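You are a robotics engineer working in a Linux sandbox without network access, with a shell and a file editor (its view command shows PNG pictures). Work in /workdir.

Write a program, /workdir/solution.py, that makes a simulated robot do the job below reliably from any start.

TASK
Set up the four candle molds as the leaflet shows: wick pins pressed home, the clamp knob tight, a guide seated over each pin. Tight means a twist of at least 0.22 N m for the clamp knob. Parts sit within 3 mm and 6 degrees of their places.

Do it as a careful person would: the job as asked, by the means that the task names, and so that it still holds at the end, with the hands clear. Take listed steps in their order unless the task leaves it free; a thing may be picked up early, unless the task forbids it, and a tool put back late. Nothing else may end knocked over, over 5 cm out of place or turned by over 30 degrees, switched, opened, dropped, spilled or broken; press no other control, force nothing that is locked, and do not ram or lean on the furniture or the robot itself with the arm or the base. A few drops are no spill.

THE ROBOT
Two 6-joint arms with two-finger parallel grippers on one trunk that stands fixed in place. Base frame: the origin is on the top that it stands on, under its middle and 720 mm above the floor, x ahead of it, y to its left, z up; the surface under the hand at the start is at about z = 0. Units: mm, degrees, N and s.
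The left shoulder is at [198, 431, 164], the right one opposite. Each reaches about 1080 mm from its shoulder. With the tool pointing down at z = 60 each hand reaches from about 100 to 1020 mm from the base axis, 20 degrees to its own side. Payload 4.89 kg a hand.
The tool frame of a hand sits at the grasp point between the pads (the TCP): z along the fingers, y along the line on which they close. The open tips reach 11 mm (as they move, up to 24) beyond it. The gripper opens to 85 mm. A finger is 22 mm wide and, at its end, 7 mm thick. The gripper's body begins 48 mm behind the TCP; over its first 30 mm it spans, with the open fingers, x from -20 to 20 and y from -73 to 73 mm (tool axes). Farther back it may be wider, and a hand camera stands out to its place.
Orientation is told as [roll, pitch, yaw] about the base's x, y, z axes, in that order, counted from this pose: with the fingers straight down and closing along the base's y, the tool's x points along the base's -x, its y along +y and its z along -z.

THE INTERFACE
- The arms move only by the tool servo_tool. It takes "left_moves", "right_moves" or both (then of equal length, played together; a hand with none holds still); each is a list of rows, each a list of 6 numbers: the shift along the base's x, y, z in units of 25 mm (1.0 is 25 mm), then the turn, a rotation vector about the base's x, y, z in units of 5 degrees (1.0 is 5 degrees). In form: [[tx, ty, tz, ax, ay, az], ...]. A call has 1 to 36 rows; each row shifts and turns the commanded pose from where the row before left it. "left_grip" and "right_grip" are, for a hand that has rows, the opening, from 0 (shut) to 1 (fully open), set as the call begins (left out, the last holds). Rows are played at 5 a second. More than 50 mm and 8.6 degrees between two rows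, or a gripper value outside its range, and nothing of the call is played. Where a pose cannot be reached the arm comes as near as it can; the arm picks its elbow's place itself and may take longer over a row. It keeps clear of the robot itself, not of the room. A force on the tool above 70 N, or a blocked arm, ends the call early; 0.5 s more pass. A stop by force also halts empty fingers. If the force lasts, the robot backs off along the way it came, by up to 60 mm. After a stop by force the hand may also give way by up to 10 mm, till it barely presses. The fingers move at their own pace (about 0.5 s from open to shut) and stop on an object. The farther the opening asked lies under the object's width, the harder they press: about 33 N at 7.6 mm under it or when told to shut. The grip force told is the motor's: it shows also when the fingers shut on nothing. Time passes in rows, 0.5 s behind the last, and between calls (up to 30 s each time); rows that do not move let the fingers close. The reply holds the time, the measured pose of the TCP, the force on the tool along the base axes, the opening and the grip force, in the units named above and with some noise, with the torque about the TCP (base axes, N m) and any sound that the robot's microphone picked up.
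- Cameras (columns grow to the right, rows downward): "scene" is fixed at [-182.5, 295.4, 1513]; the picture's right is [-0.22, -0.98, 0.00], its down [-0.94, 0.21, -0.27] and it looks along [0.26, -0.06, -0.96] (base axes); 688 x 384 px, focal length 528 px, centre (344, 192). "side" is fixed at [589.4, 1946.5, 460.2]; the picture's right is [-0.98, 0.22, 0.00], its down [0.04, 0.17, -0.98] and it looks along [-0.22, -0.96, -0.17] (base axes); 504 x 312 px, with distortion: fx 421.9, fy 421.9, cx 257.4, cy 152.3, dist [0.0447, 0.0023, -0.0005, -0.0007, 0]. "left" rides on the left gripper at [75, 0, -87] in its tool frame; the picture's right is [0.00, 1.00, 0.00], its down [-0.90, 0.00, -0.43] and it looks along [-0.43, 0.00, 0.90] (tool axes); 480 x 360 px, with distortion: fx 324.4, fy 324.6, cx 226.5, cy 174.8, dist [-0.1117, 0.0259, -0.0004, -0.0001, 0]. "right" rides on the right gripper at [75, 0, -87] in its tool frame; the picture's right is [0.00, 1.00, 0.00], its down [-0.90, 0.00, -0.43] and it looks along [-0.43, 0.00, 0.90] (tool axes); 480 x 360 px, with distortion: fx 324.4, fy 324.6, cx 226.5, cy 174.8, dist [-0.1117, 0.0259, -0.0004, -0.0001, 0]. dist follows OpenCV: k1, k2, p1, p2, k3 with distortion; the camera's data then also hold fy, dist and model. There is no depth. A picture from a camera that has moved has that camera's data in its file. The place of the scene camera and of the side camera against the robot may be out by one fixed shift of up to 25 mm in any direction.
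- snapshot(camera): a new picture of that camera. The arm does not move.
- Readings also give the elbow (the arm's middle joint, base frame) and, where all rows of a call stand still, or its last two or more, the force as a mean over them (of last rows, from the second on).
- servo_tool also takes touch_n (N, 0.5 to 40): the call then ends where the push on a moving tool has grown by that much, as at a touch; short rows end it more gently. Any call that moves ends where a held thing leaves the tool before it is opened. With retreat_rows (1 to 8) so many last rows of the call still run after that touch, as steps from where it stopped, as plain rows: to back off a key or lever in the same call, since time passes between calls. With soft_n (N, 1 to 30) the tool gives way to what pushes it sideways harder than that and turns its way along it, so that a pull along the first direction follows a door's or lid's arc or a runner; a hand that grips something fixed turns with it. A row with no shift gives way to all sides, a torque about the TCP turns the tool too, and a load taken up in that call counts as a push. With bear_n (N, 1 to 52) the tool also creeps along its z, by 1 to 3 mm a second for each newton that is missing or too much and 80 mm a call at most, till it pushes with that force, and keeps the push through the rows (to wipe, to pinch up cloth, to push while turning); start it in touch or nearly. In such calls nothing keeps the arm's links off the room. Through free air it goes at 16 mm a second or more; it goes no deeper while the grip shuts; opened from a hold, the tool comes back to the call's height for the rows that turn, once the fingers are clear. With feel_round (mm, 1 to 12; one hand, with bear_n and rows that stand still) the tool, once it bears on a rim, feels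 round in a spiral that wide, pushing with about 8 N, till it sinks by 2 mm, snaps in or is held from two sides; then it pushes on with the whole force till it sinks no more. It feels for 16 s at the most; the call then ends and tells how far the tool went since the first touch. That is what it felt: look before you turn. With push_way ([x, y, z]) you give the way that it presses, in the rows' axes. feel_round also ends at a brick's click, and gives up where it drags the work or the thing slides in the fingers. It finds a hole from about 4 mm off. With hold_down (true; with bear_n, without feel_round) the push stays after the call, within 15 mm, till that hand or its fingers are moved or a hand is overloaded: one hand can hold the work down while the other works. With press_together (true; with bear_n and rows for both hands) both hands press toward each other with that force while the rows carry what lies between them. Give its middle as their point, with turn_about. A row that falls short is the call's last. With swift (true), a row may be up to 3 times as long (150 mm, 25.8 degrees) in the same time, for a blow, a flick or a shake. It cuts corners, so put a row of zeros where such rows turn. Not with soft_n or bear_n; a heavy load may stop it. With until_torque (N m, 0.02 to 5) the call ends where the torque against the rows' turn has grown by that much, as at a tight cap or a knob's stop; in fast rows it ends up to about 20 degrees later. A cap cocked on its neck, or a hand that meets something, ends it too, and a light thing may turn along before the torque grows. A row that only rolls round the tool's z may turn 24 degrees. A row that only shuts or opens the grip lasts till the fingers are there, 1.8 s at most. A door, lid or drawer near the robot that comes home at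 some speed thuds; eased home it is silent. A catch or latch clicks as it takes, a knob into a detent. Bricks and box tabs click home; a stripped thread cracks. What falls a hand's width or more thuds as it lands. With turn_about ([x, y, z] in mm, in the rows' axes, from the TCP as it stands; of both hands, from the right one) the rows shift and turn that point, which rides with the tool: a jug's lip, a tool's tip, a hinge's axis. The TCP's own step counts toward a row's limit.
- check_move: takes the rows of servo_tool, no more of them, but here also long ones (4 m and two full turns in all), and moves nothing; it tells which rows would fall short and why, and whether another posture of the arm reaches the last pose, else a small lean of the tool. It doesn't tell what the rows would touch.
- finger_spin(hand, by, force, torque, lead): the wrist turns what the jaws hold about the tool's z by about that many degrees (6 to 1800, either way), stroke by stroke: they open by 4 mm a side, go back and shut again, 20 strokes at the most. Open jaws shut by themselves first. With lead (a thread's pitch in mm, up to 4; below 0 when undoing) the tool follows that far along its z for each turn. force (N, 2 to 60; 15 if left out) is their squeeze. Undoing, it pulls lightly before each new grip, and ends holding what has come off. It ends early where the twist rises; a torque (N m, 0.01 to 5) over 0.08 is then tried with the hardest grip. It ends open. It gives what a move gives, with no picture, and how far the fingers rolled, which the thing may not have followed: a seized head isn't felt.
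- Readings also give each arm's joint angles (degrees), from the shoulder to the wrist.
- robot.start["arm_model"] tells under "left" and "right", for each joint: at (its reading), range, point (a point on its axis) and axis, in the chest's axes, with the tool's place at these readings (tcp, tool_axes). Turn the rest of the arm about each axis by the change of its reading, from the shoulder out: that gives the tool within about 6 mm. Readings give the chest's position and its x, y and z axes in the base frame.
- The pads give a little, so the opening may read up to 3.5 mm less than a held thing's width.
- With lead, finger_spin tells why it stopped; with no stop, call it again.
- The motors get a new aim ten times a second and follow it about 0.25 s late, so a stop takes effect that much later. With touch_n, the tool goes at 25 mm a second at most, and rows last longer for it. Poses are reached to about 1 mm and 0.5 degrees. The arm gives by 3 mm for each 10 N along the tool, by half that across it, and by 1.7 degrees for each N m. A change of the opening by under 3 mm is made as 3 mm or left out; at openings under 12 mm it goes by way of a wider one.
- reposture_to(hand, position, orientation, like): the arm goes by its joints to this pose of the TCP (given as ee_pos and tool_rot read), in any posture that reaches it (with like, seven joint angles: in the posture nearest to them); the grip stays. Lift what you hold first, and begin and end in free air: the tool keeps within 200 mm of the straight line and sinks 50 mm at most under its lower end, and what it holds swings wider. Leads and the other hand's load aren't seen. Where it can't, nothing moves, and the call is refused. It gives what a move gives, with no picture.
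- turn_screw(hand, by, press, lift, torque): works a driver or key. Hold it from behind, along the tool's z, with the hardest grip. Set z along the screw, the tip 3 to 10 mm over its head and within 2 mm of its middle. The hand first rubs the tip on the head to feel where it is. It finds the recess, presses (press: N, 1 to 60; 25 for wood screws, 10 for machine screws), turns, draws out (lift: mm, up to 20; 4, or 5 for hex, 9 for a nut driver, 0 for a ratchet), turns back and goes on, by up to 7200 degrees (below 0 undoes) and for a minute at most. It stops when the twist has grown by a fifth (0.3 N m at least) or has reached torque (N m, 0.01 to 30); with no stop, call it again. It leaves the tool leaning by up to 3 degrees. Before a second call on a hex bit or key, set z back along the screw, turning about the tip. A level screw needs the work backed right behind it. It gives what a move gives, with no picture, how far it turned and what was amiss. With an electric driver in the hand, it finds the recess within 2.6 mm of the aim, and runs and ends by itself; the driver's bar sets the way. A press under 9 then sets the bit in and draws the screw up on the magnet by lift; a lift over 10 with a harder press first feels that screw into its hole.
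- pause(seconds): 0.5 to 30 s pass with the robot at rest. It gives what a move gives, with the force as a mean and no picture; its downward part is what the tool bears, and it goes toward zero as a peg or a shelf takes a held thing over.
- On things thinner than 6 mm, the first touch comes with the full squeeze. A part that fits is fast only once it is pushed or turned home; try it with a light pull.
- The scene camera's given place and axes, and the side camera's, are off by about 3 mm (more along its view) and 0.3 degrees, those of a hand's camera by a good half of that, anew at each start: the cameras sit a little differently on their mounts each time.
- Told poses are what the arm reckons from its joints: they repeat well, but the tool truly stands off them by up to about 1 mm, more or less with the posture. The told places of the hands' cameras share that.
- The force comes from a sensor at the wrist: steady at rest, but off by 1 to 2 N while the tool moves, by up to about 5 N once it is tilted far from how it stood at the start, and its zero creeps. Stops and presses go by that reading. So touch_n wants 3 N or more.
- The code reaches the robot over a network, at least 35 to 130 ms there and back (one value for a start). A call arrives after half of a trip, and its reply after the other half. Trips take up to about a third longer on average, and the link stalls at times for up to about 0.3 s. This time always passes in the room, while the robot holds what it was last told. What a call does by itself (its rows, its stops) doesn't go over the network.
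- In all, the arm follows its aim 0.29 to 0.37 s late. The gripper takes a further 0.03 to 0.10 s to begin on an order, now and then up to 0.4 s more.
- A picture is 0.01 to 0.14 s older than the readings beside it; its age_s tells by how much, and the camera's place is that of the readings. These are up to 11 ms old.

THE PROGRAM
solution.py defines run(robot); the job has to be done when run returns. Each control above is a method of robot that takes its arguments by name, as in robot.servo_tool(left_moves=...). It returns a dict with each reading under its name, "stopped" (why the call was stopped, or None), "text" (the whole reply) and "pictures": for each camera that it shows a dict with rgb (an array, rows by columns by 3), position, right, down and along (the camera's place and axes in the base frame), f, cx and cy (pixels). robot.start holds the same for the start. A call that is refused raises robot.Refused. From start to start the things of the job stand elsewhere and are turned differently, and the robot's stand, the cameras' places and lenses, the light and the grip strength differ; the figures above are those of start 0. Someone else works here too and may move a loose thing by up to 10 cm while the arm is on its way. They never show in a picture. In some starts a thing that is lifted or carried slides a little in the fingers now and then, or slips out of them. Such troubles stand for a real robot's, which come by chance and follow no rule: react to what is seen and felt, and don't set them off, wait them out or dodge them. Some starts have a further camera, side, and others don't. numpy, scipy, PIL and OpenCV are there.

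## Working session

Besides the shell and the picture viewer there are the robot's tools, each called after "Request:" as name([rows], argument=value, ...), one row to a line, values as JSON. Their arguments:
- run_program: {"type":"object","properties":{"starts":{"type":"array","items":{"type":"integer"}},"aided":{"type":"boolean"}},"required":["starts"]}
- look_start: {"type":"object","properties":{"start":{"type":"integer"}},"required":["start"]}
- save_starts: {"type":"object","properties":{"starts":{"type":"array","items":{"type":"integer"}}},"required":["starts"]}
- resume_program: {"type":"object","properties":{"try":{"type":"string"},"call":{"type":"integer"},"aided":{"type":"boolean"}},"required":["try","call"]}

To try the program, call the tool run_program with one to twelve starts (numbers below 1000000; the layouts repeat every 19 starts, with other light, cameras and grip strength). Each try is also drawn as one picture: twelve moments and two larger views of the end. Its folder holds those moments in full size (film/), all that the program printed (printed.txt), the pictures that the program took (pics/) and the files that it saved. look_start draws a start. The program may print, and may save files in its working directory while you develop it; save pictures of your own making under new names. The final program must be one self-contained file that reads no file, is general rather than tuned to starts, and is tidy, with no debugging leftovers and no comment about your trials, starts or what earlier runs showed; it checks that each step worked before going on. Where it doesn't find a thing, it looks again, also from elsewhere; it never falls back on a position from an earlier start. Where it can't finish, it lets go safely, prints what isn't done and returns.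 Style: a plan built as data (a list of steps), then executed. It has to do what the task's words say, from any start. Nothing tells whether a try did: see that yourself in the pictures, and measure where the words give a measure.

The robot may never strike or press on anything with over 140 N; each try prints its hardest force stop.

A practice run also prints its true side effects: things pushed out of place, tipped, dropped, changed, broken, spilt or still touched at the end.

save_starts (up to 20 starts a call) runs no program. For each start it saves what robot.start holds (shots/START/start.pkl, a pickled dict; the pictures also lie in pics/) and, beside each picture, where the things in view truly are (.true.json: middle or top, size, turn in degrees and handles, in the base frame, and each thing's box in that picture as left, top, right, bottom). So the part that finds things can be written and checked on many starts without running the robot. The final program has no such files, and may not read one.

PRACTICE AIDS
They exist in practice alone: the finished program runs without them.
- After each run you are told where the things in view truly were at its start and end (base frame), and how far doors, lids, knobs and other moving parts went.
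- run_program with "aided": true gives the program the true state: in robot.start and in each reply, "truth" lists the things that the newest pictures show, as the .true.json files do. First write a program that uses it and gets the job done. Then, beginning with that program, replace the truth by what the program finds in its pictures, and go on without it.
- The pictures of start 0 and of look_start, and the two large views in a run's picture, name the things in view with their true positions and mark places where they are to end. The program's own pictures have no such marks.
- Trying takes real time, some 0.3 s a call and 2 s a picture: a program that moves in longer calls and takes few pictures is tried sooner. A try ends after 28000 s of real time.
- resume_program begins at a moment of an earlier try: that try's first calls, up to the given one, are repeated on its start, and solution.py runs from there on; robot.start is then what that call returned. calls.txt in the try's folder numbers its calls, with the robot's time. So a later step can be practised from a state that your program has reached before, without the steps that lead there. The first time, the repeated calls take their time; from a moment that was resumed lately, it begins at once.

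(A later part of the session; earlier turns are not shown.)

```bash
cd /workdir; cat src/30_parts.py src/40_arms.py
```

```text
# ---------------------------------------------------------------------------
# The parts. Each one's frame lies in the middle of its underside.
# ---------------------------------------------------------------------------

POCKETS = [(42.0, 42.0), (-42.0, 42.0), (-42.0, -42.0), (42.0, -42.0)]
RACK_SLOTS = (-60.0, -20.0, 20.0, 60.0)
PIN_LENGTH, STUD_TOP = 115.0, 124.0


def lobe(index):
    angle = np.radians(np.linspace(-14, 14, 7))
    radius = 17.15 + 1.45 * np.cos(6 * angle)
    line = np.r_[np.c_[radius * np.cos(angle), radius * np.sin(angle)], [(0.0, 0.0)]]
    return apply(turn(z=60 * index), np.r_[np.c_[line, np.full(8, 13.0)], np.c_[line, np.full(8, 26.0)]])


BASE = Shape([Solid(brick((-85, 85), (-85, 85), (0, 18)), "dark"), Solid(drum(4.5, 18, STUD_TOP))])
OPEN_POCKETS = [Shape([], [Rim(27.6, (x, y, 18), "dark")]) for x, y in POCKETS]
SEAL = Shape([Solid(drum(27, 0, 14), "red"), Solid(drum(21.3, 14, 23, 19.8), "red")])
TUBE = Shape([Solid(drum(24, 0, 74.9)), Solid(drum(27, 60, 65), "either")], [Rim(21.8, (0, 0, 75), "dark")])
PLATE = Shape([Solid(brick((-75, 75), (-75, 75), (0, 5)), "dark"), Solid(drum(13, 5, 23))],
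              [rim for x, y in POCKETS for rim in bore(25, x, y, 0.01, 5, "light")])
KNOB = Shape([Solid(lobe(index), "green") for index in range(6)] + [Solid(drum(15.9, 13, 26), "green")])
GUIDE = Shape([Solid(brick((-28, 28), (-6, 6), (7.5, 19)), "yellow"), Solid(drum(8, 7.5, 19), "yellow")],
              [Rim(2.3, (0, 0, 19.1), "dark")])
RACK = Shape([Solid(brick((-80, 80), (-25, 25), (0, 5)), "wood"), Solid(brick((-80, 80), (-15, 15), (5, 35)), "wood")])
LYING_TUBE = Shape([Solid(drum(24, 0, 74.9), "shaded"), Solid(drum(27, 60, 65), "shaded")])
PIN = Shape([Solid(drum(2, 0, PIN_LENGTH), "either")])


def finger_bodies(opening):
    """Convex bodies in the tool frame that cover the fingers as the hand's camera sees them."""
    tip, inner, knuckle = tip_depth(opening), opening / 2, 44 + 0.18 * opening
    pad = brick((-11, 11.5), (inner, inner + 8), (tip - 38, tip))
    heel = np.r_[brick((-11, 12), (inner + 4, inner + 11), (tip - 9,)),
                 brick((-14, 14.5), (inner, inner + 15), (tip - 38,))]
    links = np.r_[brick((-18, 19), (inner - 1, inner + 20), (tip - 38,)),
                  brick((-18, 19), (min(inner, 12) - 1, knuckle + 14), (-75,))]
    return [body * (1, side, 1) for body in (pad, heel, links) for side in (-1, 1)]


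@dataclass(frozen=True)
class Hold:
    """A way to take a part: the pads close on its axis at a height, and the tips reach a depth beyond."""
    width: float
    squeeze: float          # the opening asked for
    height: float
    depth: float
    yaws: tuple             # of the tool, against the part
    leans: tuple = (0,)

    @property
    def opening(self):
        return min(FULL_OPENING, self.width + 24)

    @property
    def release(self):
        return self.width + 14

    def grasp(self, yaw, lean):
        """The tool's pose in the part's frame."""
        return tool_at(0, 0, self.height, yaw, lean) @ shift(z=self.depth - tip_depth(self.width))


@dataclass(frozen=True)
class Mark:
    """A patch of a material that shows from above at a height: a rounded rectangle, perhaps with holes."""
    material: str
    height: float
    half: tuple
    radius: float = 0.0
    holes: tuple = ()       # (x, y, radius) each

    def zones(self, points):
        """Which of these level points lie on the patch, and which in a band around it."""
        out = np.abs(points) - self.half
        depth = length(np.maximum(out, 0)) + np.minimum(out.max(-1), 0) - self.radius
        inside = depth <= 0
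        for x, y, radius in self.holes:
            inside &= length(points - (x, y)) > radius
        return inside, abs(depth - 6) < 3.5


@dataclass(frozen=True, eq=False)
class Rest:
    """A way in which a part lies on the table."""
    shape: Shape
    marks: tuple
    period: float = 0.0     # the turn about the vertical after which it looks the same; 0 if it is round
    holds: tuple = ()
    attitude: np.ndarray = field(default_factory=lambda: np.eye(4))


@dataclass(frozen=True, eq=False)
class Kind:
    name: str
    count: int
    boxes: tuple            # the room it takes: (xs, ys, zs, radius) each
    rests: tuple            # the first is the upright one, and its first hold is the one for fitting

    @property
    def upright(self):
        return self.rests[0]

    def rest_at(self, pose):
        return max(self.rests, key=lambda rest: rest.attitude[2, :3] @ pose[2, :3])

    @property
    def height(self):
        return max(zs[1] for _, _, zs, _ in self.boxes)

    def blocks(self, pose):
        return [block(pose, *box) for box in self.boxes]

    def spheres(self, pose):
        """Small spheres that fill it, at this pose."""
        points = []
        for xs, ys, zs, radius in self.boxes:
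            spans = np.array([xs, ys, zs], float) + np.outer((radius, radius, 0), (-1, 1))
            grid = brick(*(np.linspace(low, high, 2 + int((high - low) / 20)) for low, high in spans))
            if radius:
                grid[:, :2] *= np.minimum(1, radius / np.maximum(length(grid[:, :2]), 1e-6))[:, None]
            points.append(grid)
        points = apply(pose, np.vstack(points))
        return np.c_[points, np.zeros(len(points))]


def round_box(radius, low, high):
    return (0, 0), (0, 0), (low, high), radius


def square_box(x, y, low, high):
    return (-x, x), (-y, y), (low, high), 0


ANY_YAW, BOSS_FLATS, HALF_TURNS = tuple(range(0, 360, 15)), tuple(np.arange(0, 360, 22.5)), (0, 180)
POCKET_HOLES = tuple((x, y, 27) for x, y in POCKETS)
KNOB_FLATS, LEANS, SLANTS = tuple(range(0, 360, 60)), (15, 30, 45, 60, 72), (45, -45, 55, -55, 35, -35)

base = Kind("mold base", 1, (square_box(85, 85, 0, 18), round_box(4.5, 18, STUD_TOP)), (
    Rest(BASE, (Mark("slate", 18, (84, 84), 0, POCKET_HOLES),), 90),))
rack = Kind("pin rack", 1, (square_box(80, 25, 0, 5), square_box(80, 15, 5, 35)), (
    Rest(RACK, (Mark("wood", 20, (80, 22)),), 180),))
seal = Kind("rubber seal", 4, (round_box(27, 0, 14), round_box(21.3, 14, 23)), (
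    Rest(SEAL, (Mark("red", 14, (0, 0), 26),), 0, (Hold(53, 48.5, 14, 6, ANY_YAW), Hold(53, 47, 14, 5, ANY_YAW, LEANS))),))
pin = Kind("wick pin", 4, (round_box(2, 0, PIN_LENGTH),), (
    Rest(PIN, (), 0, (Hold(4, 0, 69, 24.4, ANY_YAW),)),))
tube = Kind("mold tube", 4, (round_box(24, 0, 75), round_box(27, 60, 65)), (
    Rest(TUBE, (Mark("hollow", 75, (0, 0), 20), Mark("metal", 71, (0, 0), 27, ((0, 0, 21),))), 0,
         (Hold(54, 42, 62.5, 12, ANY_YAW), Hold(54, 42, 62.5, 14, ANY_YAW, LEANS))),
    Rest(LYING_TUBE, (Mark("metal", 30, (36, 23)),), 360, (Hold(48, 36, 35, 10, HALF_TURNS, SLANTS),),
         shift(-37.5, 0, 24) @ turn(y=87.2))))
plate = Kind("clamp plate", 1, (square_box(75, 75, 0, 5), round_box(13, 5, 23)), (
    Rest(PLATE, (Mark("black", 5, (74, 74), 0, POCKET_HOLES),), 90,
         (Hold(24, 0, 15, 7.5, BOSS_FLATS), Hold(24, 0, 21, 5, BOSS_FLATS, LEANS[:3]))),))
knob = Kind("clamp knob", 1, (round_box(18.6, 13, 26), round_box(11, 0, 13)), (
    Rest(KNOB, (Mark("green", 21, (0, 0), 17),), 60,
         (Hold(34, 20, 20, 10, KNOB_FLATS), Hold(34, 20, 20, 8, KNOB_FLATS, LEANS))),))
guide = Kind("pin guide", 4, (square_box(28, 8, 0, 19),), (
    Rest(GUIDE, (Mark("yellow", 14, (27, 6.5)),), 180,
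         (Hold(56, 46, 13, 7, (90, 270)), Hold(56, 46, 16, 6, (90, 270), LEANS), Hold(16, 5, 13, 7, HALF_TURNS))),))
KINDS = (base, rack, plate, seal, tube, knob, guide, pin)


@dataclass(eq=False)
class Thing:
    kind: Kind
    state: str = "lost"         # lost, loose, held or fitted
    carrier: "Thing" = None     # the thing that it sits in and moves with
    relative: np.ndarray = None
    site: int = None            # the pocket that it is fitted in or over
    moved: bool = False         # whether it has been put down in the open already

    @property
    def pose(self):
        """Where it is or, if it is lost, where it was last; None if it was never seen."""
        return self.relative if self.carrier is None else self.carrier.pose @ self.relative

    @property
    def rest(self):
        return self.kind.rest_at(self.pose)

    def put(self, state, pose, carrier=None, site=None):
        self.state, self.carrier, self.site = state, carrier, site
        self.relative = pose if carrier is None else inverse(carrier.pose) @ pose
# ---------------------------------------------------------------------------
# Moving one arm, and finding ways for it that keep clear of everything.
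# ---------------------------------------------------------------------------

MAST = [post(np.eye(4), 48, 0, 60), block(np.eye(4), (-90, 65), (-25, 25), (70, 108)),
        block(shift(z=100) @ turn(y=-15), (-36, 36), (-36, 36), (0, 1000))]
CRUISE_FLOOR = 150.0        # nothing of a travelling hand or its load hangs lower
SELF_GAP = 41.0             # the arm keeps this far from its own column and upper arm


class Trouble(Exception):
    """A step did not go as it should."""


class Arm:
    def __init__(self, robot, name):
        self.robot, self.name = robot, name
        first_axis = robot.start["arm_model"][name]["point"][0]
        self.kinematics = Kinematics(np.add(first_axis, robot.start["chest position"]))
        self.note(robot.start)
        self.aim = self.pose
        self.tint = table_tint(robot.start["pictures"][name])
        self.mount = np.eye(4)      # the correction of its camera's told place
        self.calibrated = False
        self.held = None            # the thing in its fingers
        self.hold = None            # the way in which it has taken that thing
        self.grip = np.eye(4)       # that thing's pose in the tool frame

    def note(self, reply):
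        def reading(key):
            return np.array(reply[f"{self.name}_{key}"], float)
        self.pose = shift(*reading("ee_pos"))
        self.pose[:3, :3] = Rotation.from_euler("xyz", reading("tool_rot"), degrees=True).as_matrix()
        self.pose = self.pose @ TOOL_DOWN
        self.opening = float(reading("grip_width"))
        self.force = reading("mean force" if f"{self.name}_mean force" in reply else "ft_force")
        self.moment = reading("moment")
        self.reply = reply

    def play(self, poses, opening=None, **options):
        """Sends the hand through the poses; returns why it was stopped, or None."""
        poses = list(poses)
        if opening is not None:
            options[f"{self.name}_grip"] = float(np.clip(opening / FULL_OPENING, 0.0, 1.0))
        for first in range(0, len(poses), 36):
            stretch = [self.aim] + poses[first:first + 36]
            rows = [np.r_[(place_of(end) - place_of(start)) / 25, rotation_between(start, end) / 5].round(5).tolist()
                    for start, end in zip(stretch, stretch[1:])]
            self.note(self.robot.servo_tool(**{f"{self.name}_moves": rows}, **options))
            self.aim = self.pose if self.reply["stopped"] else stretch[-1]
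            if self.reply["stopped"]: log("   stop", self.name, self.reply["stopped"][:150], self.opening)  #dev
            self.check_load()
            if self.reply["stopped"]:
                return self.reply["stopped"]
        return None

    def check_load(self):
        """Fingers that have closed to the opening asked for are empty."""
        if self.held and self.opening < self.hold.squeeze + 1.0:
            thing, self.held = self.held, None
            thing.put("lost", self.pose @ self.grip)
            raise Trouble(f"the {thing.kind.name} has left the {self.name} hand")

    def feel_to(self, pose, force, step=5.0):
        """Goes straight toward a pose until the hand meets a force; returns whether it did."""
        return bool(self.play(along(straight(self.aim, pose), step, 4)[1:], touch_n=force))

    def settle(self, pose):
        """Takes out what the hand stands off a pose that it has been sent to, in free air."""
        for _ in range(3):
            off = place_of(pose) - place_of(self.pose)
            if length(off[:2]) < 0.6 and abs(off[2]) < 0.8 and length(rotation_between(self.pose, pose)) < 0.45:
                break
            self.aim = self.pose
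            self.play([*along(straight(self.pose, pose), 10, 4)[1:], pose])
        self.aim = pose

    def stay(self, rows=2, opening=None, **options):
        return self.play([self.aim] * rows, opening, **options)

    def follow(self, legs, opening=None):
        """Runs along legs through free air, easing to a halt after each."""
        step, swing = (30.0, 6.0) if self.held else (42.0, 7.5)
        poses = []
        for leg in legs:
            stretch = along(leg, step, swing, eased=True)
            poses += [*stretch[1:], stretch[-1]]
        stopped = self.play(poses + poses[-1:], opening)
        if stopped:
            raise Trouble(f"the {self.name} arm was stopped: {stopped}")

    def spheres(self, poses, opening, load=None):
        """Groups of spheres on the arm at tool poses; None if it can't take them all."""
        poses = np.reshape(poses, (-1, 4, 4))
        postures = self.kinematics.postures(poses)
        groups = self.kinematics.links(postures)
        if groups is None or (np.abs(np.diff(postures[:, 5])) > 180).any():
            return None
        groups["hand"] = carried(poses, hand_spheres(opening))
        groups["load"] = carried(poses, np.zeros((0, 4)) if load is None else load)
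        return groups

    def body(self, pose):
        """All the spheres of the arm and its load at one pose."""
        postures = self.kinematics.postures(pose)
        parts = [*(self.kinematics.links(postures, checked=False)).values(),
                 carried(pose[None], hand_spheres(self.opening))]
        return np.concatenate(parts + ([carried(pose[None], self.load())] if self.held else []), 1)

    def load(self):
        return self.held.kind.spheres(self.grip) if self.held else None


class Space:
    """What one arm has to keep clear of, with its fingers at an opening and a load in them."""

    def __init__(self, arm, blocks, other, opening, load):
        self.arm, self.blocks, self.other, self.opening, self.load = arm, blocks, other, opening, load

    def room(self, poses, near=False):
        """The room to spare at these poses. Near its work, the hand may come close and the load may touch."""
        groups = self.arm.spheres(poses, self.opening, self.load)
        if groups is None:
            return -np.inf
        hand, load = groups["hand"], groups["load"]
        front = np.concatenate([hand, groups["wrist"]], 1)
        limbs = np.concatenate([groups["upper arm"], groups["forearm"], groups["wrist"]], 1)
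        trunk = np.concatenate([groups["column"], groups["upper arm"]], 1)
        tests = [lambda: 10 * (hand[..., 2] - hand[..., 3]).min(),
                 lambda: gap_to_blocks(hand, self.blocks) - (2 if near else 14),
                 lambda: gap_to_blocks(limbs, self.blocks) - 8,
                 lambda: gap_to_blocks(np.concatenate([hand, limbs], 1), MAST) - 6,
                 lambda: gap_between(front, trunk).min() - SELF_GAP,
                 lambda: gap_between(groups["forearm"], groups["column"]).min() - SELF_GAP]
        if load.size:
            tests += [lambda: gap_between(load, trunk).min() - 8,
                      lambda: gap_to_blocks(load, MAST + ([] if near else self.blocks)) - (0 if near else 16)]
        if self.other is not None:
            tests.append(lambda: gap_between(np.concatenate([hand, load, limbs], 1), self.other).min() - SELF_GAP)
        least = np.inf
        for test in tests:
            least = min(least, test())
            if least < 0:
                break
        return least

    def passable(self, leg, near=False):
        return self.room(along(leg, 10.0 if near else 16.0, 5.0), near) >= 0

    def swing(self, start, end):
        """The leg on which the arm's posture changes evenly."""
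        first, last = self.arm.kinematics.postures(np.array([start, end]))
        return lambda shares: self.arm.kinematics.poses(first + np.outer(shares, last - first))

    def exits(self, pose):
        """Ways from a pose up to cruising height, each as its corner poses."""
        lowest = min((group[..., 2] - group[..., 3]).min() for group in
                     (carried(pose[None], spheres) for spheres in (hand_spheres(self.opening), self.load)
                      if spheres is not None))
        outward = (place_of(pose) - self.arm.kinematics.shoulder) * (1, 1, 0)
        back = -pose[:3, 2] / max(-pose[2, 2], 0.3)
        for extra in (0, 130, 250):
            rise = CRUISE_FLOOR + extra - lowest
            if rise < 3:
                yield [pose]
                continue
            yield [pose, shift(z=rise) @ pose]
            for clear in (60, 100):
                if clear < rise:
                    middle = shift(*clear * back) @ pose
                    yield [pose, middle, shift(*outward * 90 / length(outward) + (rise - clear) * UP) @ middle]

    def open_exits(self, pose, most=3):
        ways = (way for way in self.exits(pose)
                if self.room(way[-1], near=len(way) == 1) >= 0
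                and all(self.passable(straight(a, b), near=True) for a, b in zip(way, way[1:])))
        return list(itertools.islice(ways, most))

    def way(self, start, end):
        """Legs from one pose to another; None if no clear ones are found."""
        if apart(start, end) < 40 and length(rotation_between(start, end)) < 20:
            if self.passable(straight(start, end), near=True):
                return [straight(start, end)]
        kinematics = self.arm.kinematics
        exits = self.open_exits(start) or [next(self.exits(start))]
        pairs = sorted(itertools.product(exits, self.open_exits(end)),
                       key=lambda pair: pair[0][-1][2, 3] + pair[1][-1][2, 3])
        for detour in (None, (560, 420), (430, 520), (650, 520)):
            for out, back in pairs:
                stations = [out[-1], back[-1]]
                if detour:
                    ends = kinematics.postures(np.array(stations))
                    ends[:, 1:5] = *detour, 0, 0
                    stations[1:1] = kinematics.poses(ends)
                swings = [self.swing(a, b) for a, b in zip(stations, stations[1:])]
                if all(self.passable(leg) for leg in swings):
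                    return ([straight(a, b) for a, b in zip(out, out[1:])] + swings
                            + [straight(a, b) for a, b in zip(back[::-1], back[-2::-1])])
        return None
```

```bash
cd /workdir; cat src/50_finding.py src/60_bench.py src/65_search.py
```

```text
# ---------------------------------------------------------------------------
# Finding parts: the pictures are laid flat on the table and searched for each
# part's marks; where these show, the part's shape is fitted.
# ---------------------------------------------------------------------------

TABLE = (-90.0, 630.0), (-820.0, 820.0)     # the spans in x and y that are searched
PITCH = 2.5
LEAFLET_HALF, LEAFLET_LENGTH, LEAFLET_LEAN = 210.0, 328.0, 36.0
LEAFLET = Shape([Solid(brick((0, 1), (-LEAFLET_HALF, LEAFLET_HALF), (0, LEAFLET_LENGTH)), "paper")])


def evidence(views, material, points):
    """From 1 where the points show the material to -1 where they show another; 0 where they are hidden."""
    total, weights = np.zeros((2, *points.shape[:2]), np.float32)
    for view in views:
        local = view.local(points)
        pixels = view.lens(local)
        steepness = np.maximum(view.eye[2] - points[..., 2], 0) / length(local)
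        weight = view.shows(pixels) * (local[..., 2] > 0) * (steepness ** 10 + 0.002)
        total += weight * (2 * view.read(view.material(material), pixels).clip(0, 1) - 1)
        weights += weight
    return total / (weights + 1e-6)


def plane(pose, xs, ys):
    """A grid of points in a pose's own x and y."""
    return apply(pose, np.stack(np.meshgrid(xs, ys, [0.0], indexing="ij"), -1)[:, :, 0])


def marked_places(rest, views, region, level):
    """The places (score, pose) in a region at which the marks show, the plainest first."""
    xs, ys = (np.arange(low, high, PITCH) for low, high in region)
    maps = [evidence(views, mark.material, plane(shift(z=level + mark.height), xs, ys)) for mark in rest.marks]
    size = max(length(np.array(mark.half)) + mark.radius for mark in rest.marks)
    span = np.arange(-int(size / PITCH) - 4, int(size / PITCH) + 5) * PITCH
    yaws = np.arange(0, rest.period or 1, min(15, 400 / size))
    scores = np.zeros((len(yaws), len(xs), len(ys)), np.float32)
    for score, yaw in zip(scores, yaws):
        for mark, shown in zip(rest.marks, maps):
            inside, band = mark.zones(plane(turn(z=-yaw), span, span)[..., :2])
            for layer, kernel in ((shown, inside / inside.sum()), (np.maximum(shown, 0), band / -band.sum())):
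                score += cv2.filter2D(layer, -1, kernel, borderType=cv2.BORDER_CONSTANT) / len(maps)
    best, places = scores.max(0), []
    while best.max() >= 0.22 and len(places) < 25:
        i, j = np.unravel_index(best.argmax(), best.shape)
        place = shift(xs[i], ys[j], level) @ turn(z=yaws[scores[:, i, j].argmax()])
        if evidence(views, "table", apply(shift(xs[i], ys[j]), circle(size + 12, 0))[None]).clip(0, 1).mean() > 0.25:
            places.append((float(best[i, j]), place))
        best[np.hypot(*np.meshgrid(xs - xs[i], ys - ys[j], indexing="ij")) < max(25, 0.9 * size)] = -1
    return places


def share_in_view(shape, pose, view):
    corners = np.vstack(shape.bodies(pose))
    return (view.shows(view.pixels(corners)) & (view.local(corners)[:, 2] > 0)).mean()


def refit(shape, rest, pose, views, slack):
    """Fits a part that rests on something level to the picture that shows it best."""
    view = max(views, key=lambda view: share_in_view(shape, pose, view) ** 4 / length(view.eye - place_of(pose)))
    reach = max(3.0, slack * view.focal[0] / length(view.eye - place_of(pose)))
    starts = [pose @ turn(z=yaw) for yaw in ((0, 20, -20) if rest.period == 60 else (0,))]
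    fits = [fit_shape(shape, start, [view], (slack, slack, 0, 0, 0, slack if rest.period else 0),
                      (reach, max(3.0, reach / 2), 3, 2, 2), pivot=shift(*place_of(pose @ inverse(rest.attitude))))
            for start in starts]
    return max(fits, key=lambda fit: fit.match)


def sightings(kind, views, region, level=0.0):
    """The poses at which parts of a kind lie in a region, the surest first."""
    found = []
    for rest in kind.rests:
        for score, place in marked_places(rest, views, region, level) if rest.marks else ():
            fit = refit(rest.shape, rest, place @ rest.attitude, views, 5.0)
            log("   sighting", kind.name, kind.rests.index(rest), round(score, 2), desc(place), round(fit.match, 2), round(fit.seen, 2), level=2)  #dev
            if fit.good(0.4, 0.5) and score + fit.match > 1.05:
                found.append((score + fit.match, fit.pose, place))
    poses, places = [], []
    for _, pose, place in sorted(found, key=lambda entry: -entry[0]):
        if all(apart(place, other) > 30 for other in places):
            poses.append(pose)
            places.append(place)
    return poses


def leaflet_pose(views):
    """Where the leaflet's lower edge stands, facing the robot at the back of the table; None if it isn't seen."""
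    ys, best, pose = np.arange(-700.0, 700.0, 5.0), 0.3, None
    width = int(2 * LEAFLET_HALF / 5)
    window = np.r_[np.full(6, -0.5), np.ones(width), np.full(6, -0.5)] / width
    for x in range(470, 660, 8):
        foot = shift(x) @ turn(y=LEAFLET_LEAN)
        sheet = evidence(views, "paper", plane(foot @ turn(y=-90), np.arange(3.0, 40.0, 4.0), ys)).mean(0)
        before = evidence(views, "paper", plane(shift(x), np.arange(-20.0, 0.0, 4.0), ys)).clip(0, 1).mean(0)
        scores = np.convolve(sheet - before, window, "same")
        if scores.max() > best:
            best, pose = scores.max(), shift(y=ys[scores.argmax()]) @ foot
    if pose is None:
        return None
    fit = fit_shape(LEAFLET, pose, views, (8, 8, 0, 0, 0, 2), (8, 4, 3))
    corners = [apply(fit.pose, (0, side * LEAFLET_HALF, 10)) for side in (-1, 1)]
    log("   leaflet", desc(fit.pose), best, fit.match, level=2)  #dev
    return fit.pose if any(view.shows(view.pixels(np.array(corners)), 15).any() for view in views) else None
# ---------------------------------------------------------------------------
# The bench: what is known of it, and the two arms' travel over it.
# ---------------------------------------------------------------------------

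# Postures (heading, reach, height) in which an arm waits while the other works.
PARKING = [(-110, 400, 460), (-70, 380, 460), (-150, 400, 460), (-40, 400, 460), (-20, 380, 480), (-5, 380, 480),
           (-10, 600, 480), (-10, 330, 600), (15, 600, 500)]
# The back of the table, where other things stand, and the wall behind it.
BACK = [block(np.eye(4), (640, 900), (-2000, 2000), (0, 135)), block(np.eye(4), (790, 900), (-2000, 2000), (0, 1500))]
BALL = np.r_[circle(0.7, -0.7, corners=8), circle(1, 0, corners=8), circle(0.7, 0.7, corners=8), [UP, -UP]]


class NoWay(Trouble):
    """An arm can't get to a pose."""


class Bench:
    def __init__(self, robot):
        self.robot = robot
        self.arms = [Arm(robot, "left"), Arm(robot, "right")]
        self.things = [Thing(kind) for kind in KINDS for _ in range(kind.count)]
        self.base, self.rack = self.of(base)[0], self.of(rack)[0]
        self.leaflet = None
        self.views = []         # the pictures of the last search
        self.tight = self.reviewed = False
        body = self.arms[1].body(self.arms[1].pose)[0]
        self.side = min(-590.0, (body[:, 1] - body[:, 3]).min() - 20)   # the room is known to be free as far as this y

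    def other(self, arm):
        return self.arms[arm is self.arms[0]]

    def of(self, kind, *states):
        return [thing for thing in self.things if thing.kind is kind and (thing.state in states or not states)]

    def lost(self):
        return [thing for thing in self.things if thing.state == "lost"]

    def standing(self):
        return [thing for thing in self.things if thing.state in ("loose", "fitted")]

    def fitted(self, kind, site):
        return next((thing for thing in self.of(kind, "fitted") if thing.site == site), None)

    def without(self, thing):
        """The bench as it would be with one thing gone."""
        bench = copy.copy(self)
        bench.things = [other for other in self.things if other is not thing]
        return bench

    def shape_of(self, thing):
        """A thing's shape together with all that sits in it."""
        shape = thing.rest.shape
        for other in self.standing():
            if other.carrier is thing:
                shape += other.rest.shape.hiding().moved(other.relative) if other.kind is pin \
                    else other.rest.shape.moved(other.relative)
        if thing is self.base:
            shape = sum((rim for site, rim in enumerate(OPEN_POCKETS) if not self.fitted(seal, site)), shape)
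        return shape

    def blocks(self, ignore=()):
        things = self.standing()
        side = min([self.side] + [thing.pose[1, 3] - 130 for thing in things])
        half = 2000 if self.leaflet is None else LEAFLET_HALF + 2
        foot = shift(500) @ turn(y=LEAFLET_LEAN) if self.leaflet is None else self.leaflet
        return (BACK + [block(np.eye(4), (-900, 900), (-2000, side), (0, 1500)),
                        block(foot, (0, 30), (-half, half), (0, LEAFLET_LENGTH))]
                + [item for thing in things if thing not in ignore for item in thing.kind.blocks(thing.pose)])

    def space(self, arm, opening=None, other_at=None):
        other = self.other(arm)
        return Space(arm, self.blocks(), other.body(other.pose if other_at is None else other_at),
                     arm.opening if opening is None else opening, arm.load())

    def parkings(self, arm):
        """The poses in which this arm can wait clear of the room."""
        space = Space(arm, self.blocks(), None, arm.opening, arm.load())
        poses = arm.kinematics.poses(np.array([(*posture, 0, 0, posture[0] / 3) for posture in PARKING], float))
        return (pose for pose in poses if space.room(pose) >= 0)

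    def yields(self, arm, poses, opening, load=None):
        """Whether the other arm can wait somewhere while this one takes these poses."""
        other = self.other(arm)
        return any(Space(arm, [], other.body(parked), opening, load).room(poses, near=True) >= 0
                   for parked in itertools.chain([other.pose], self.parkings(other)))

    def go(self, arm, pose, opening=None, then=()):
        """Brings the hand to a pose; the other arm first makes way for that and for the poses to follow."""
        other = self.other(arm)
        if Space(arm, self.blocks(), None, opening or arm.opening, arm.load()).room(pose, near=True) < 0:
            raise NoWay(f"the {arm.name} hand has no room where it is to go")
        for attempt in range(2):
            for parked in itertools.chain([other.pose], self.parkings(other)):
                space = self.space(arm, opening, parked)
                if Space(arm, [], space.other, space.opening, space.load).room([pose, *then], near=True) < 0:
                    continue
                legs = space.way(arm.aim, pose)
                aside = [] if parked is other.pose else legs and self.space(other).way(other.aim, parked)
                if legs and aside is not None:
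                    if aside:
                        other.follow(aside)
                    arm.follow(legs, opening)
                    arm.settle(pose)
                    return
            if attempt == 0:
                self.park(arm)
        raise NoWay(f"the {arm.name} arm finds no clear way")

    def park(self, arm):
        space = self.space(arm)
        legs = next(filter(None, (space.way(arm.aim, pose) for pose in self.parkings(arm))), None)
        if legs:
            arm.follow(legs)

    def look(self, arm):
        """A picture from the hand's camera, without the robot."""
        picture = self.robot.snapshot(camera=arm.name)["pictures"][arm.name]
        view, other = View(picture, arm.tint, arm.mount), self.other(arm)
        links = arm.kinematics.links(arm.kinematics.postures(arm.pose), checked=False)
        spheres = np.r_[links["column"][0], links["upper arm"][0], other.body(other.pose)[0]]
        spheres = spheres[(spheres[:, 2] > 130) & (spheres[:, 3] > 14) & (view.local(spheres[:, :3])[:, 2] > 0)]
        view.blind = (view.silhouette([apply(arm.pose, body) for body in finger_bodies(arm.opening)], 4)
                      | view.silhouette([sphere[:3] + sphere[3] * BALL for sphere in spheres])
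                      | view.silhouette([item.corners for item in MAST[1:]]))
        view.arm = arm
        keep(self, arm, view, picture)  #dev
        return view
# ---------------------------------------------------------------------------
# Looking for what is lost, and checking on what is known.
# ---------------------------------------------------------------------------

# Where the hands' cameras look over the table from: (arm, x, y, z, the tool's yaw, its lean).
VIEWPOINTS = [(0, 400, 400, 520, 0, 25), (0, 330, 620, 420, 35, 45), (0, 300, 170, 480, 0, 42),
              (1, 400, -400, 520, 0, 25), (1, 300, -170, 480, 0, 42), (1, 300, 0, 470, 0, -12),
              (1, 230, -60, 450, -90, 10), (1, 420, -150, 420, 45, 45), (1, 300, -330, 480, -90, -10),
              (1, 330, -330, 480, -55, -5), (0, 230, 60, 450, 90, 10), (0, 420, 150, 420, -45, 45),
              (0, 290, 470, 480, 90, 0), (0, 300, 300, 470, 0, -12), (1, 300, -300, 470, 0, -12)]
CAMERA_IN_TOOL = (75.0, 0.0, -87.0)


def seeing_from(x, y, z, yaw, lean):
    """The tool's pose that has its camera at this place."""
    return tool_at(x, y, z, yaw, lean) @ shift(*np.negative(CAMERA_IN_TOOL))


def nearest_arms(bench, thing):
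    return sorted(bench.arms, key=lambda arm: apart(shift(*arm.kinematics.shoulder), thing.pose))


def viewpoints(bench):
    """Arms and poses to look from: over the last places of lost things, then over the whole table."""
    for thing in [thing for thing in bench.lost() if thing.pose is not None]:
        arm = min(nearest_arms(bench, thing), key=lambda arm: arm.held is not None)
        for yaw in sorted(range(0, 360, 90), key=lambda yaw: abs(wrap(yaw - yaw_of(arm.pose @ TOOL_DOWN)))):
            if thing.state == "lost":
                yield arm, seeing_from(*apply(shift(*place_of(thing.pose)[:2]) @ turn(z=yaw), (50, 0, 430)), yaw, 25)
    for index, *camera in VIEWPOINTS:
        yield bench.arms[index], seeing_from(*camera)


def unladen(view):
    """A view without what its own hand holds."""
    arm = view.arm
    return view.without(arm.held.rest.shape.mask(arm.pose @ arm.grip, view, 5)) if arm.held else view


def take_stock(bench, views, kinds):
    """Brings the places of the loose and lost things of these kinds up to date with the pictures."""
    for kind in kinds:
        things = [thing for thing in bench.of(kind, "loose", "lost") if thing.carrier is None]
        if not things:
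            continue
        covers = [] if bench.leaflet is None else [(LEAFLET, bench.leaflet)]
        if kind is not base and bench.base.state != "lost":
            covers.append((bench.shape_of(bench.base), bench.base.pose))
        open_views = views
        for shape, pose in covers:
            open_views = [view.without(shape.mask(pose, view)) for view in open_views]
        things = [thing for thing in things if thing.state == "lost"
                  or max(share_in_view(thing.rest.shape, thing.pose, view) for view in open_views) > 0.9]
        hidden = [thing for thing in bench.of(kind, "loose") if thing not in things]
        poses = [pose for pose in sightings(kind, open_views, TABLE)
                 if all(apart(pose, thing.pose) > 25 for thing in hidden)][:len(things)]
        for thing in things:
            thing.state = "lost"
        while poses:
            thing, index = min(itertools.product(things, range(len(poses))), key=lambda pair: (
                1e4 if pair[0].pose is None else apart(pair[0].pose, poses[pair[1]])))
            pose = poses.pop(index)
            if thing.pose is not None and kind.rest_at(pose) is kind.upright:
                pose = aligned(pose, thing.pose, kind.upright.period)
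            thing.put("loose", pose)
            things.remove(thing)
    if bench.rack.state == "loose":
        for thing, slot in zip(bench.of(pin), RACK_SLOTS):
            if thing.pose is None:
                thing.put("loose", bench.rack.pose @ shift(slot, 0, 5), bench.rack)


def all_found(bench):
    return bench.leaflet is not None and not bench.lost()


def search(bench):
    """Looks from one place after another until everything is found."""
    bench.views = []
    for arm, pose in viewpoints(bench):
        try:
            bench.go(arm, pose, None if arm.held else FULL_OPENING)
        except NoWay:
            continue
        bench.views.append(unladen(bench.look(arm)))
        if bench.leaflet is None:
            bench.leaflet = leaflet_pose(bench.views)
        take_stock(bench, bench.views, [kind for kind in KINDS if bench.of(kind, "lost")])
        if all_found(bench):
            take_stock(bench, bench.views, KINDS)
        log("  looked", arm.name, len(bench.views), "lost:", [thing.kind.name for thing in bench.lost()], bench.leaflet is None)  #dev
        if all_found(bench):
            return
    raise Trouble("not found: " + ", ".join([thing.kind.name for thing in bench.lost()] or ["leaflet"]))


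def sight(bench, thing, view, slack, least=0.6):
    """Corrects a thing's pose from a picture; if it is not where it should be, it counts as lost."""
    view = unladen(view)
    for other in bench.standing():
        if other is not thing and other.carrier is None and other.kind.height >= thing.kind.height \
                and apart(other.pose, thing.pose) < 250:
            view = view.without(bench.shape_of(other).mask(other.pose, view))
    fit = refit(bench.shape_of(thing), thing.rest, thing.pose, [view], slack)
    log("  sight", thing.kind.name, desc(inverse(thing.pose) @ fit.pose), round(fit.match, 2), round(fit.seen, 2))  #dev
    if not fit.good(least, 0.1):
        thing.state = "lost"
        raise Trouble(f"the {thing.kind.name} is not where it was")
    thing.put(thing.state, fit.pose, thing.carrier, thing.site)


def calibrate(bench, index):
    """Learns how a hand's camera sits on its mount by looking at the base from all round."""
    arm, views = bench.arms[index], []
    x, y = place_of(bench.base.pose)[:2]
    for yaw, height in zip(range(-180, 180, 72), (320, 175, 175, 320, 175)):
        pose = tool_at(x, y, height, yaw)
        views.append(pose)
    poses, views = sorted(views, key=lambda pose: arm.kinematics.postures(pose)[0, 5]), []
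    for pose in poses:
        try:
            bench.go(arm, pose, FULL_OPENING)
        except NoWay:
            continue
        views.append(bench.look(arm))
    if len(views) < 3:
        raise Trouble(f"the {arm.name} camera can't be brought round the base")
    fit = fit_shape(bench.shape_of(bench.base), bench.base.pose, views, (10, 10, 0, 0, 0, 5), (12, 8, 4, 2, 2),
                    mount_slack=(3, 3, 3, 0.3, 0.3, 0.3))
    log("  mount", arm.name, len(views), desc(fit.mount), desc(fit.pose), round(fit.match, 2))  #dev
    if not fit.good(0.7):
        bench.base.state = "lost"
        raise Trouble("the mold base is not where it was")
    arm.mount, arm.calibrated = arm.mount @ fit.mount, True
    bench.base.put("loose", fit.pose)
    for view in bench.views:
        if view.arm is arm:
            view.pose = view.pose @ fit.mount
    for thing in bench.standing():
        if thing.carrier is None and thing is not bench.base:
            fit = refit(thing.rest.shape, thing.rest, thing.pose, bench.views, 4.0)
            if fit.good(0.5):
                thing.put("loose", fit.pose)
```

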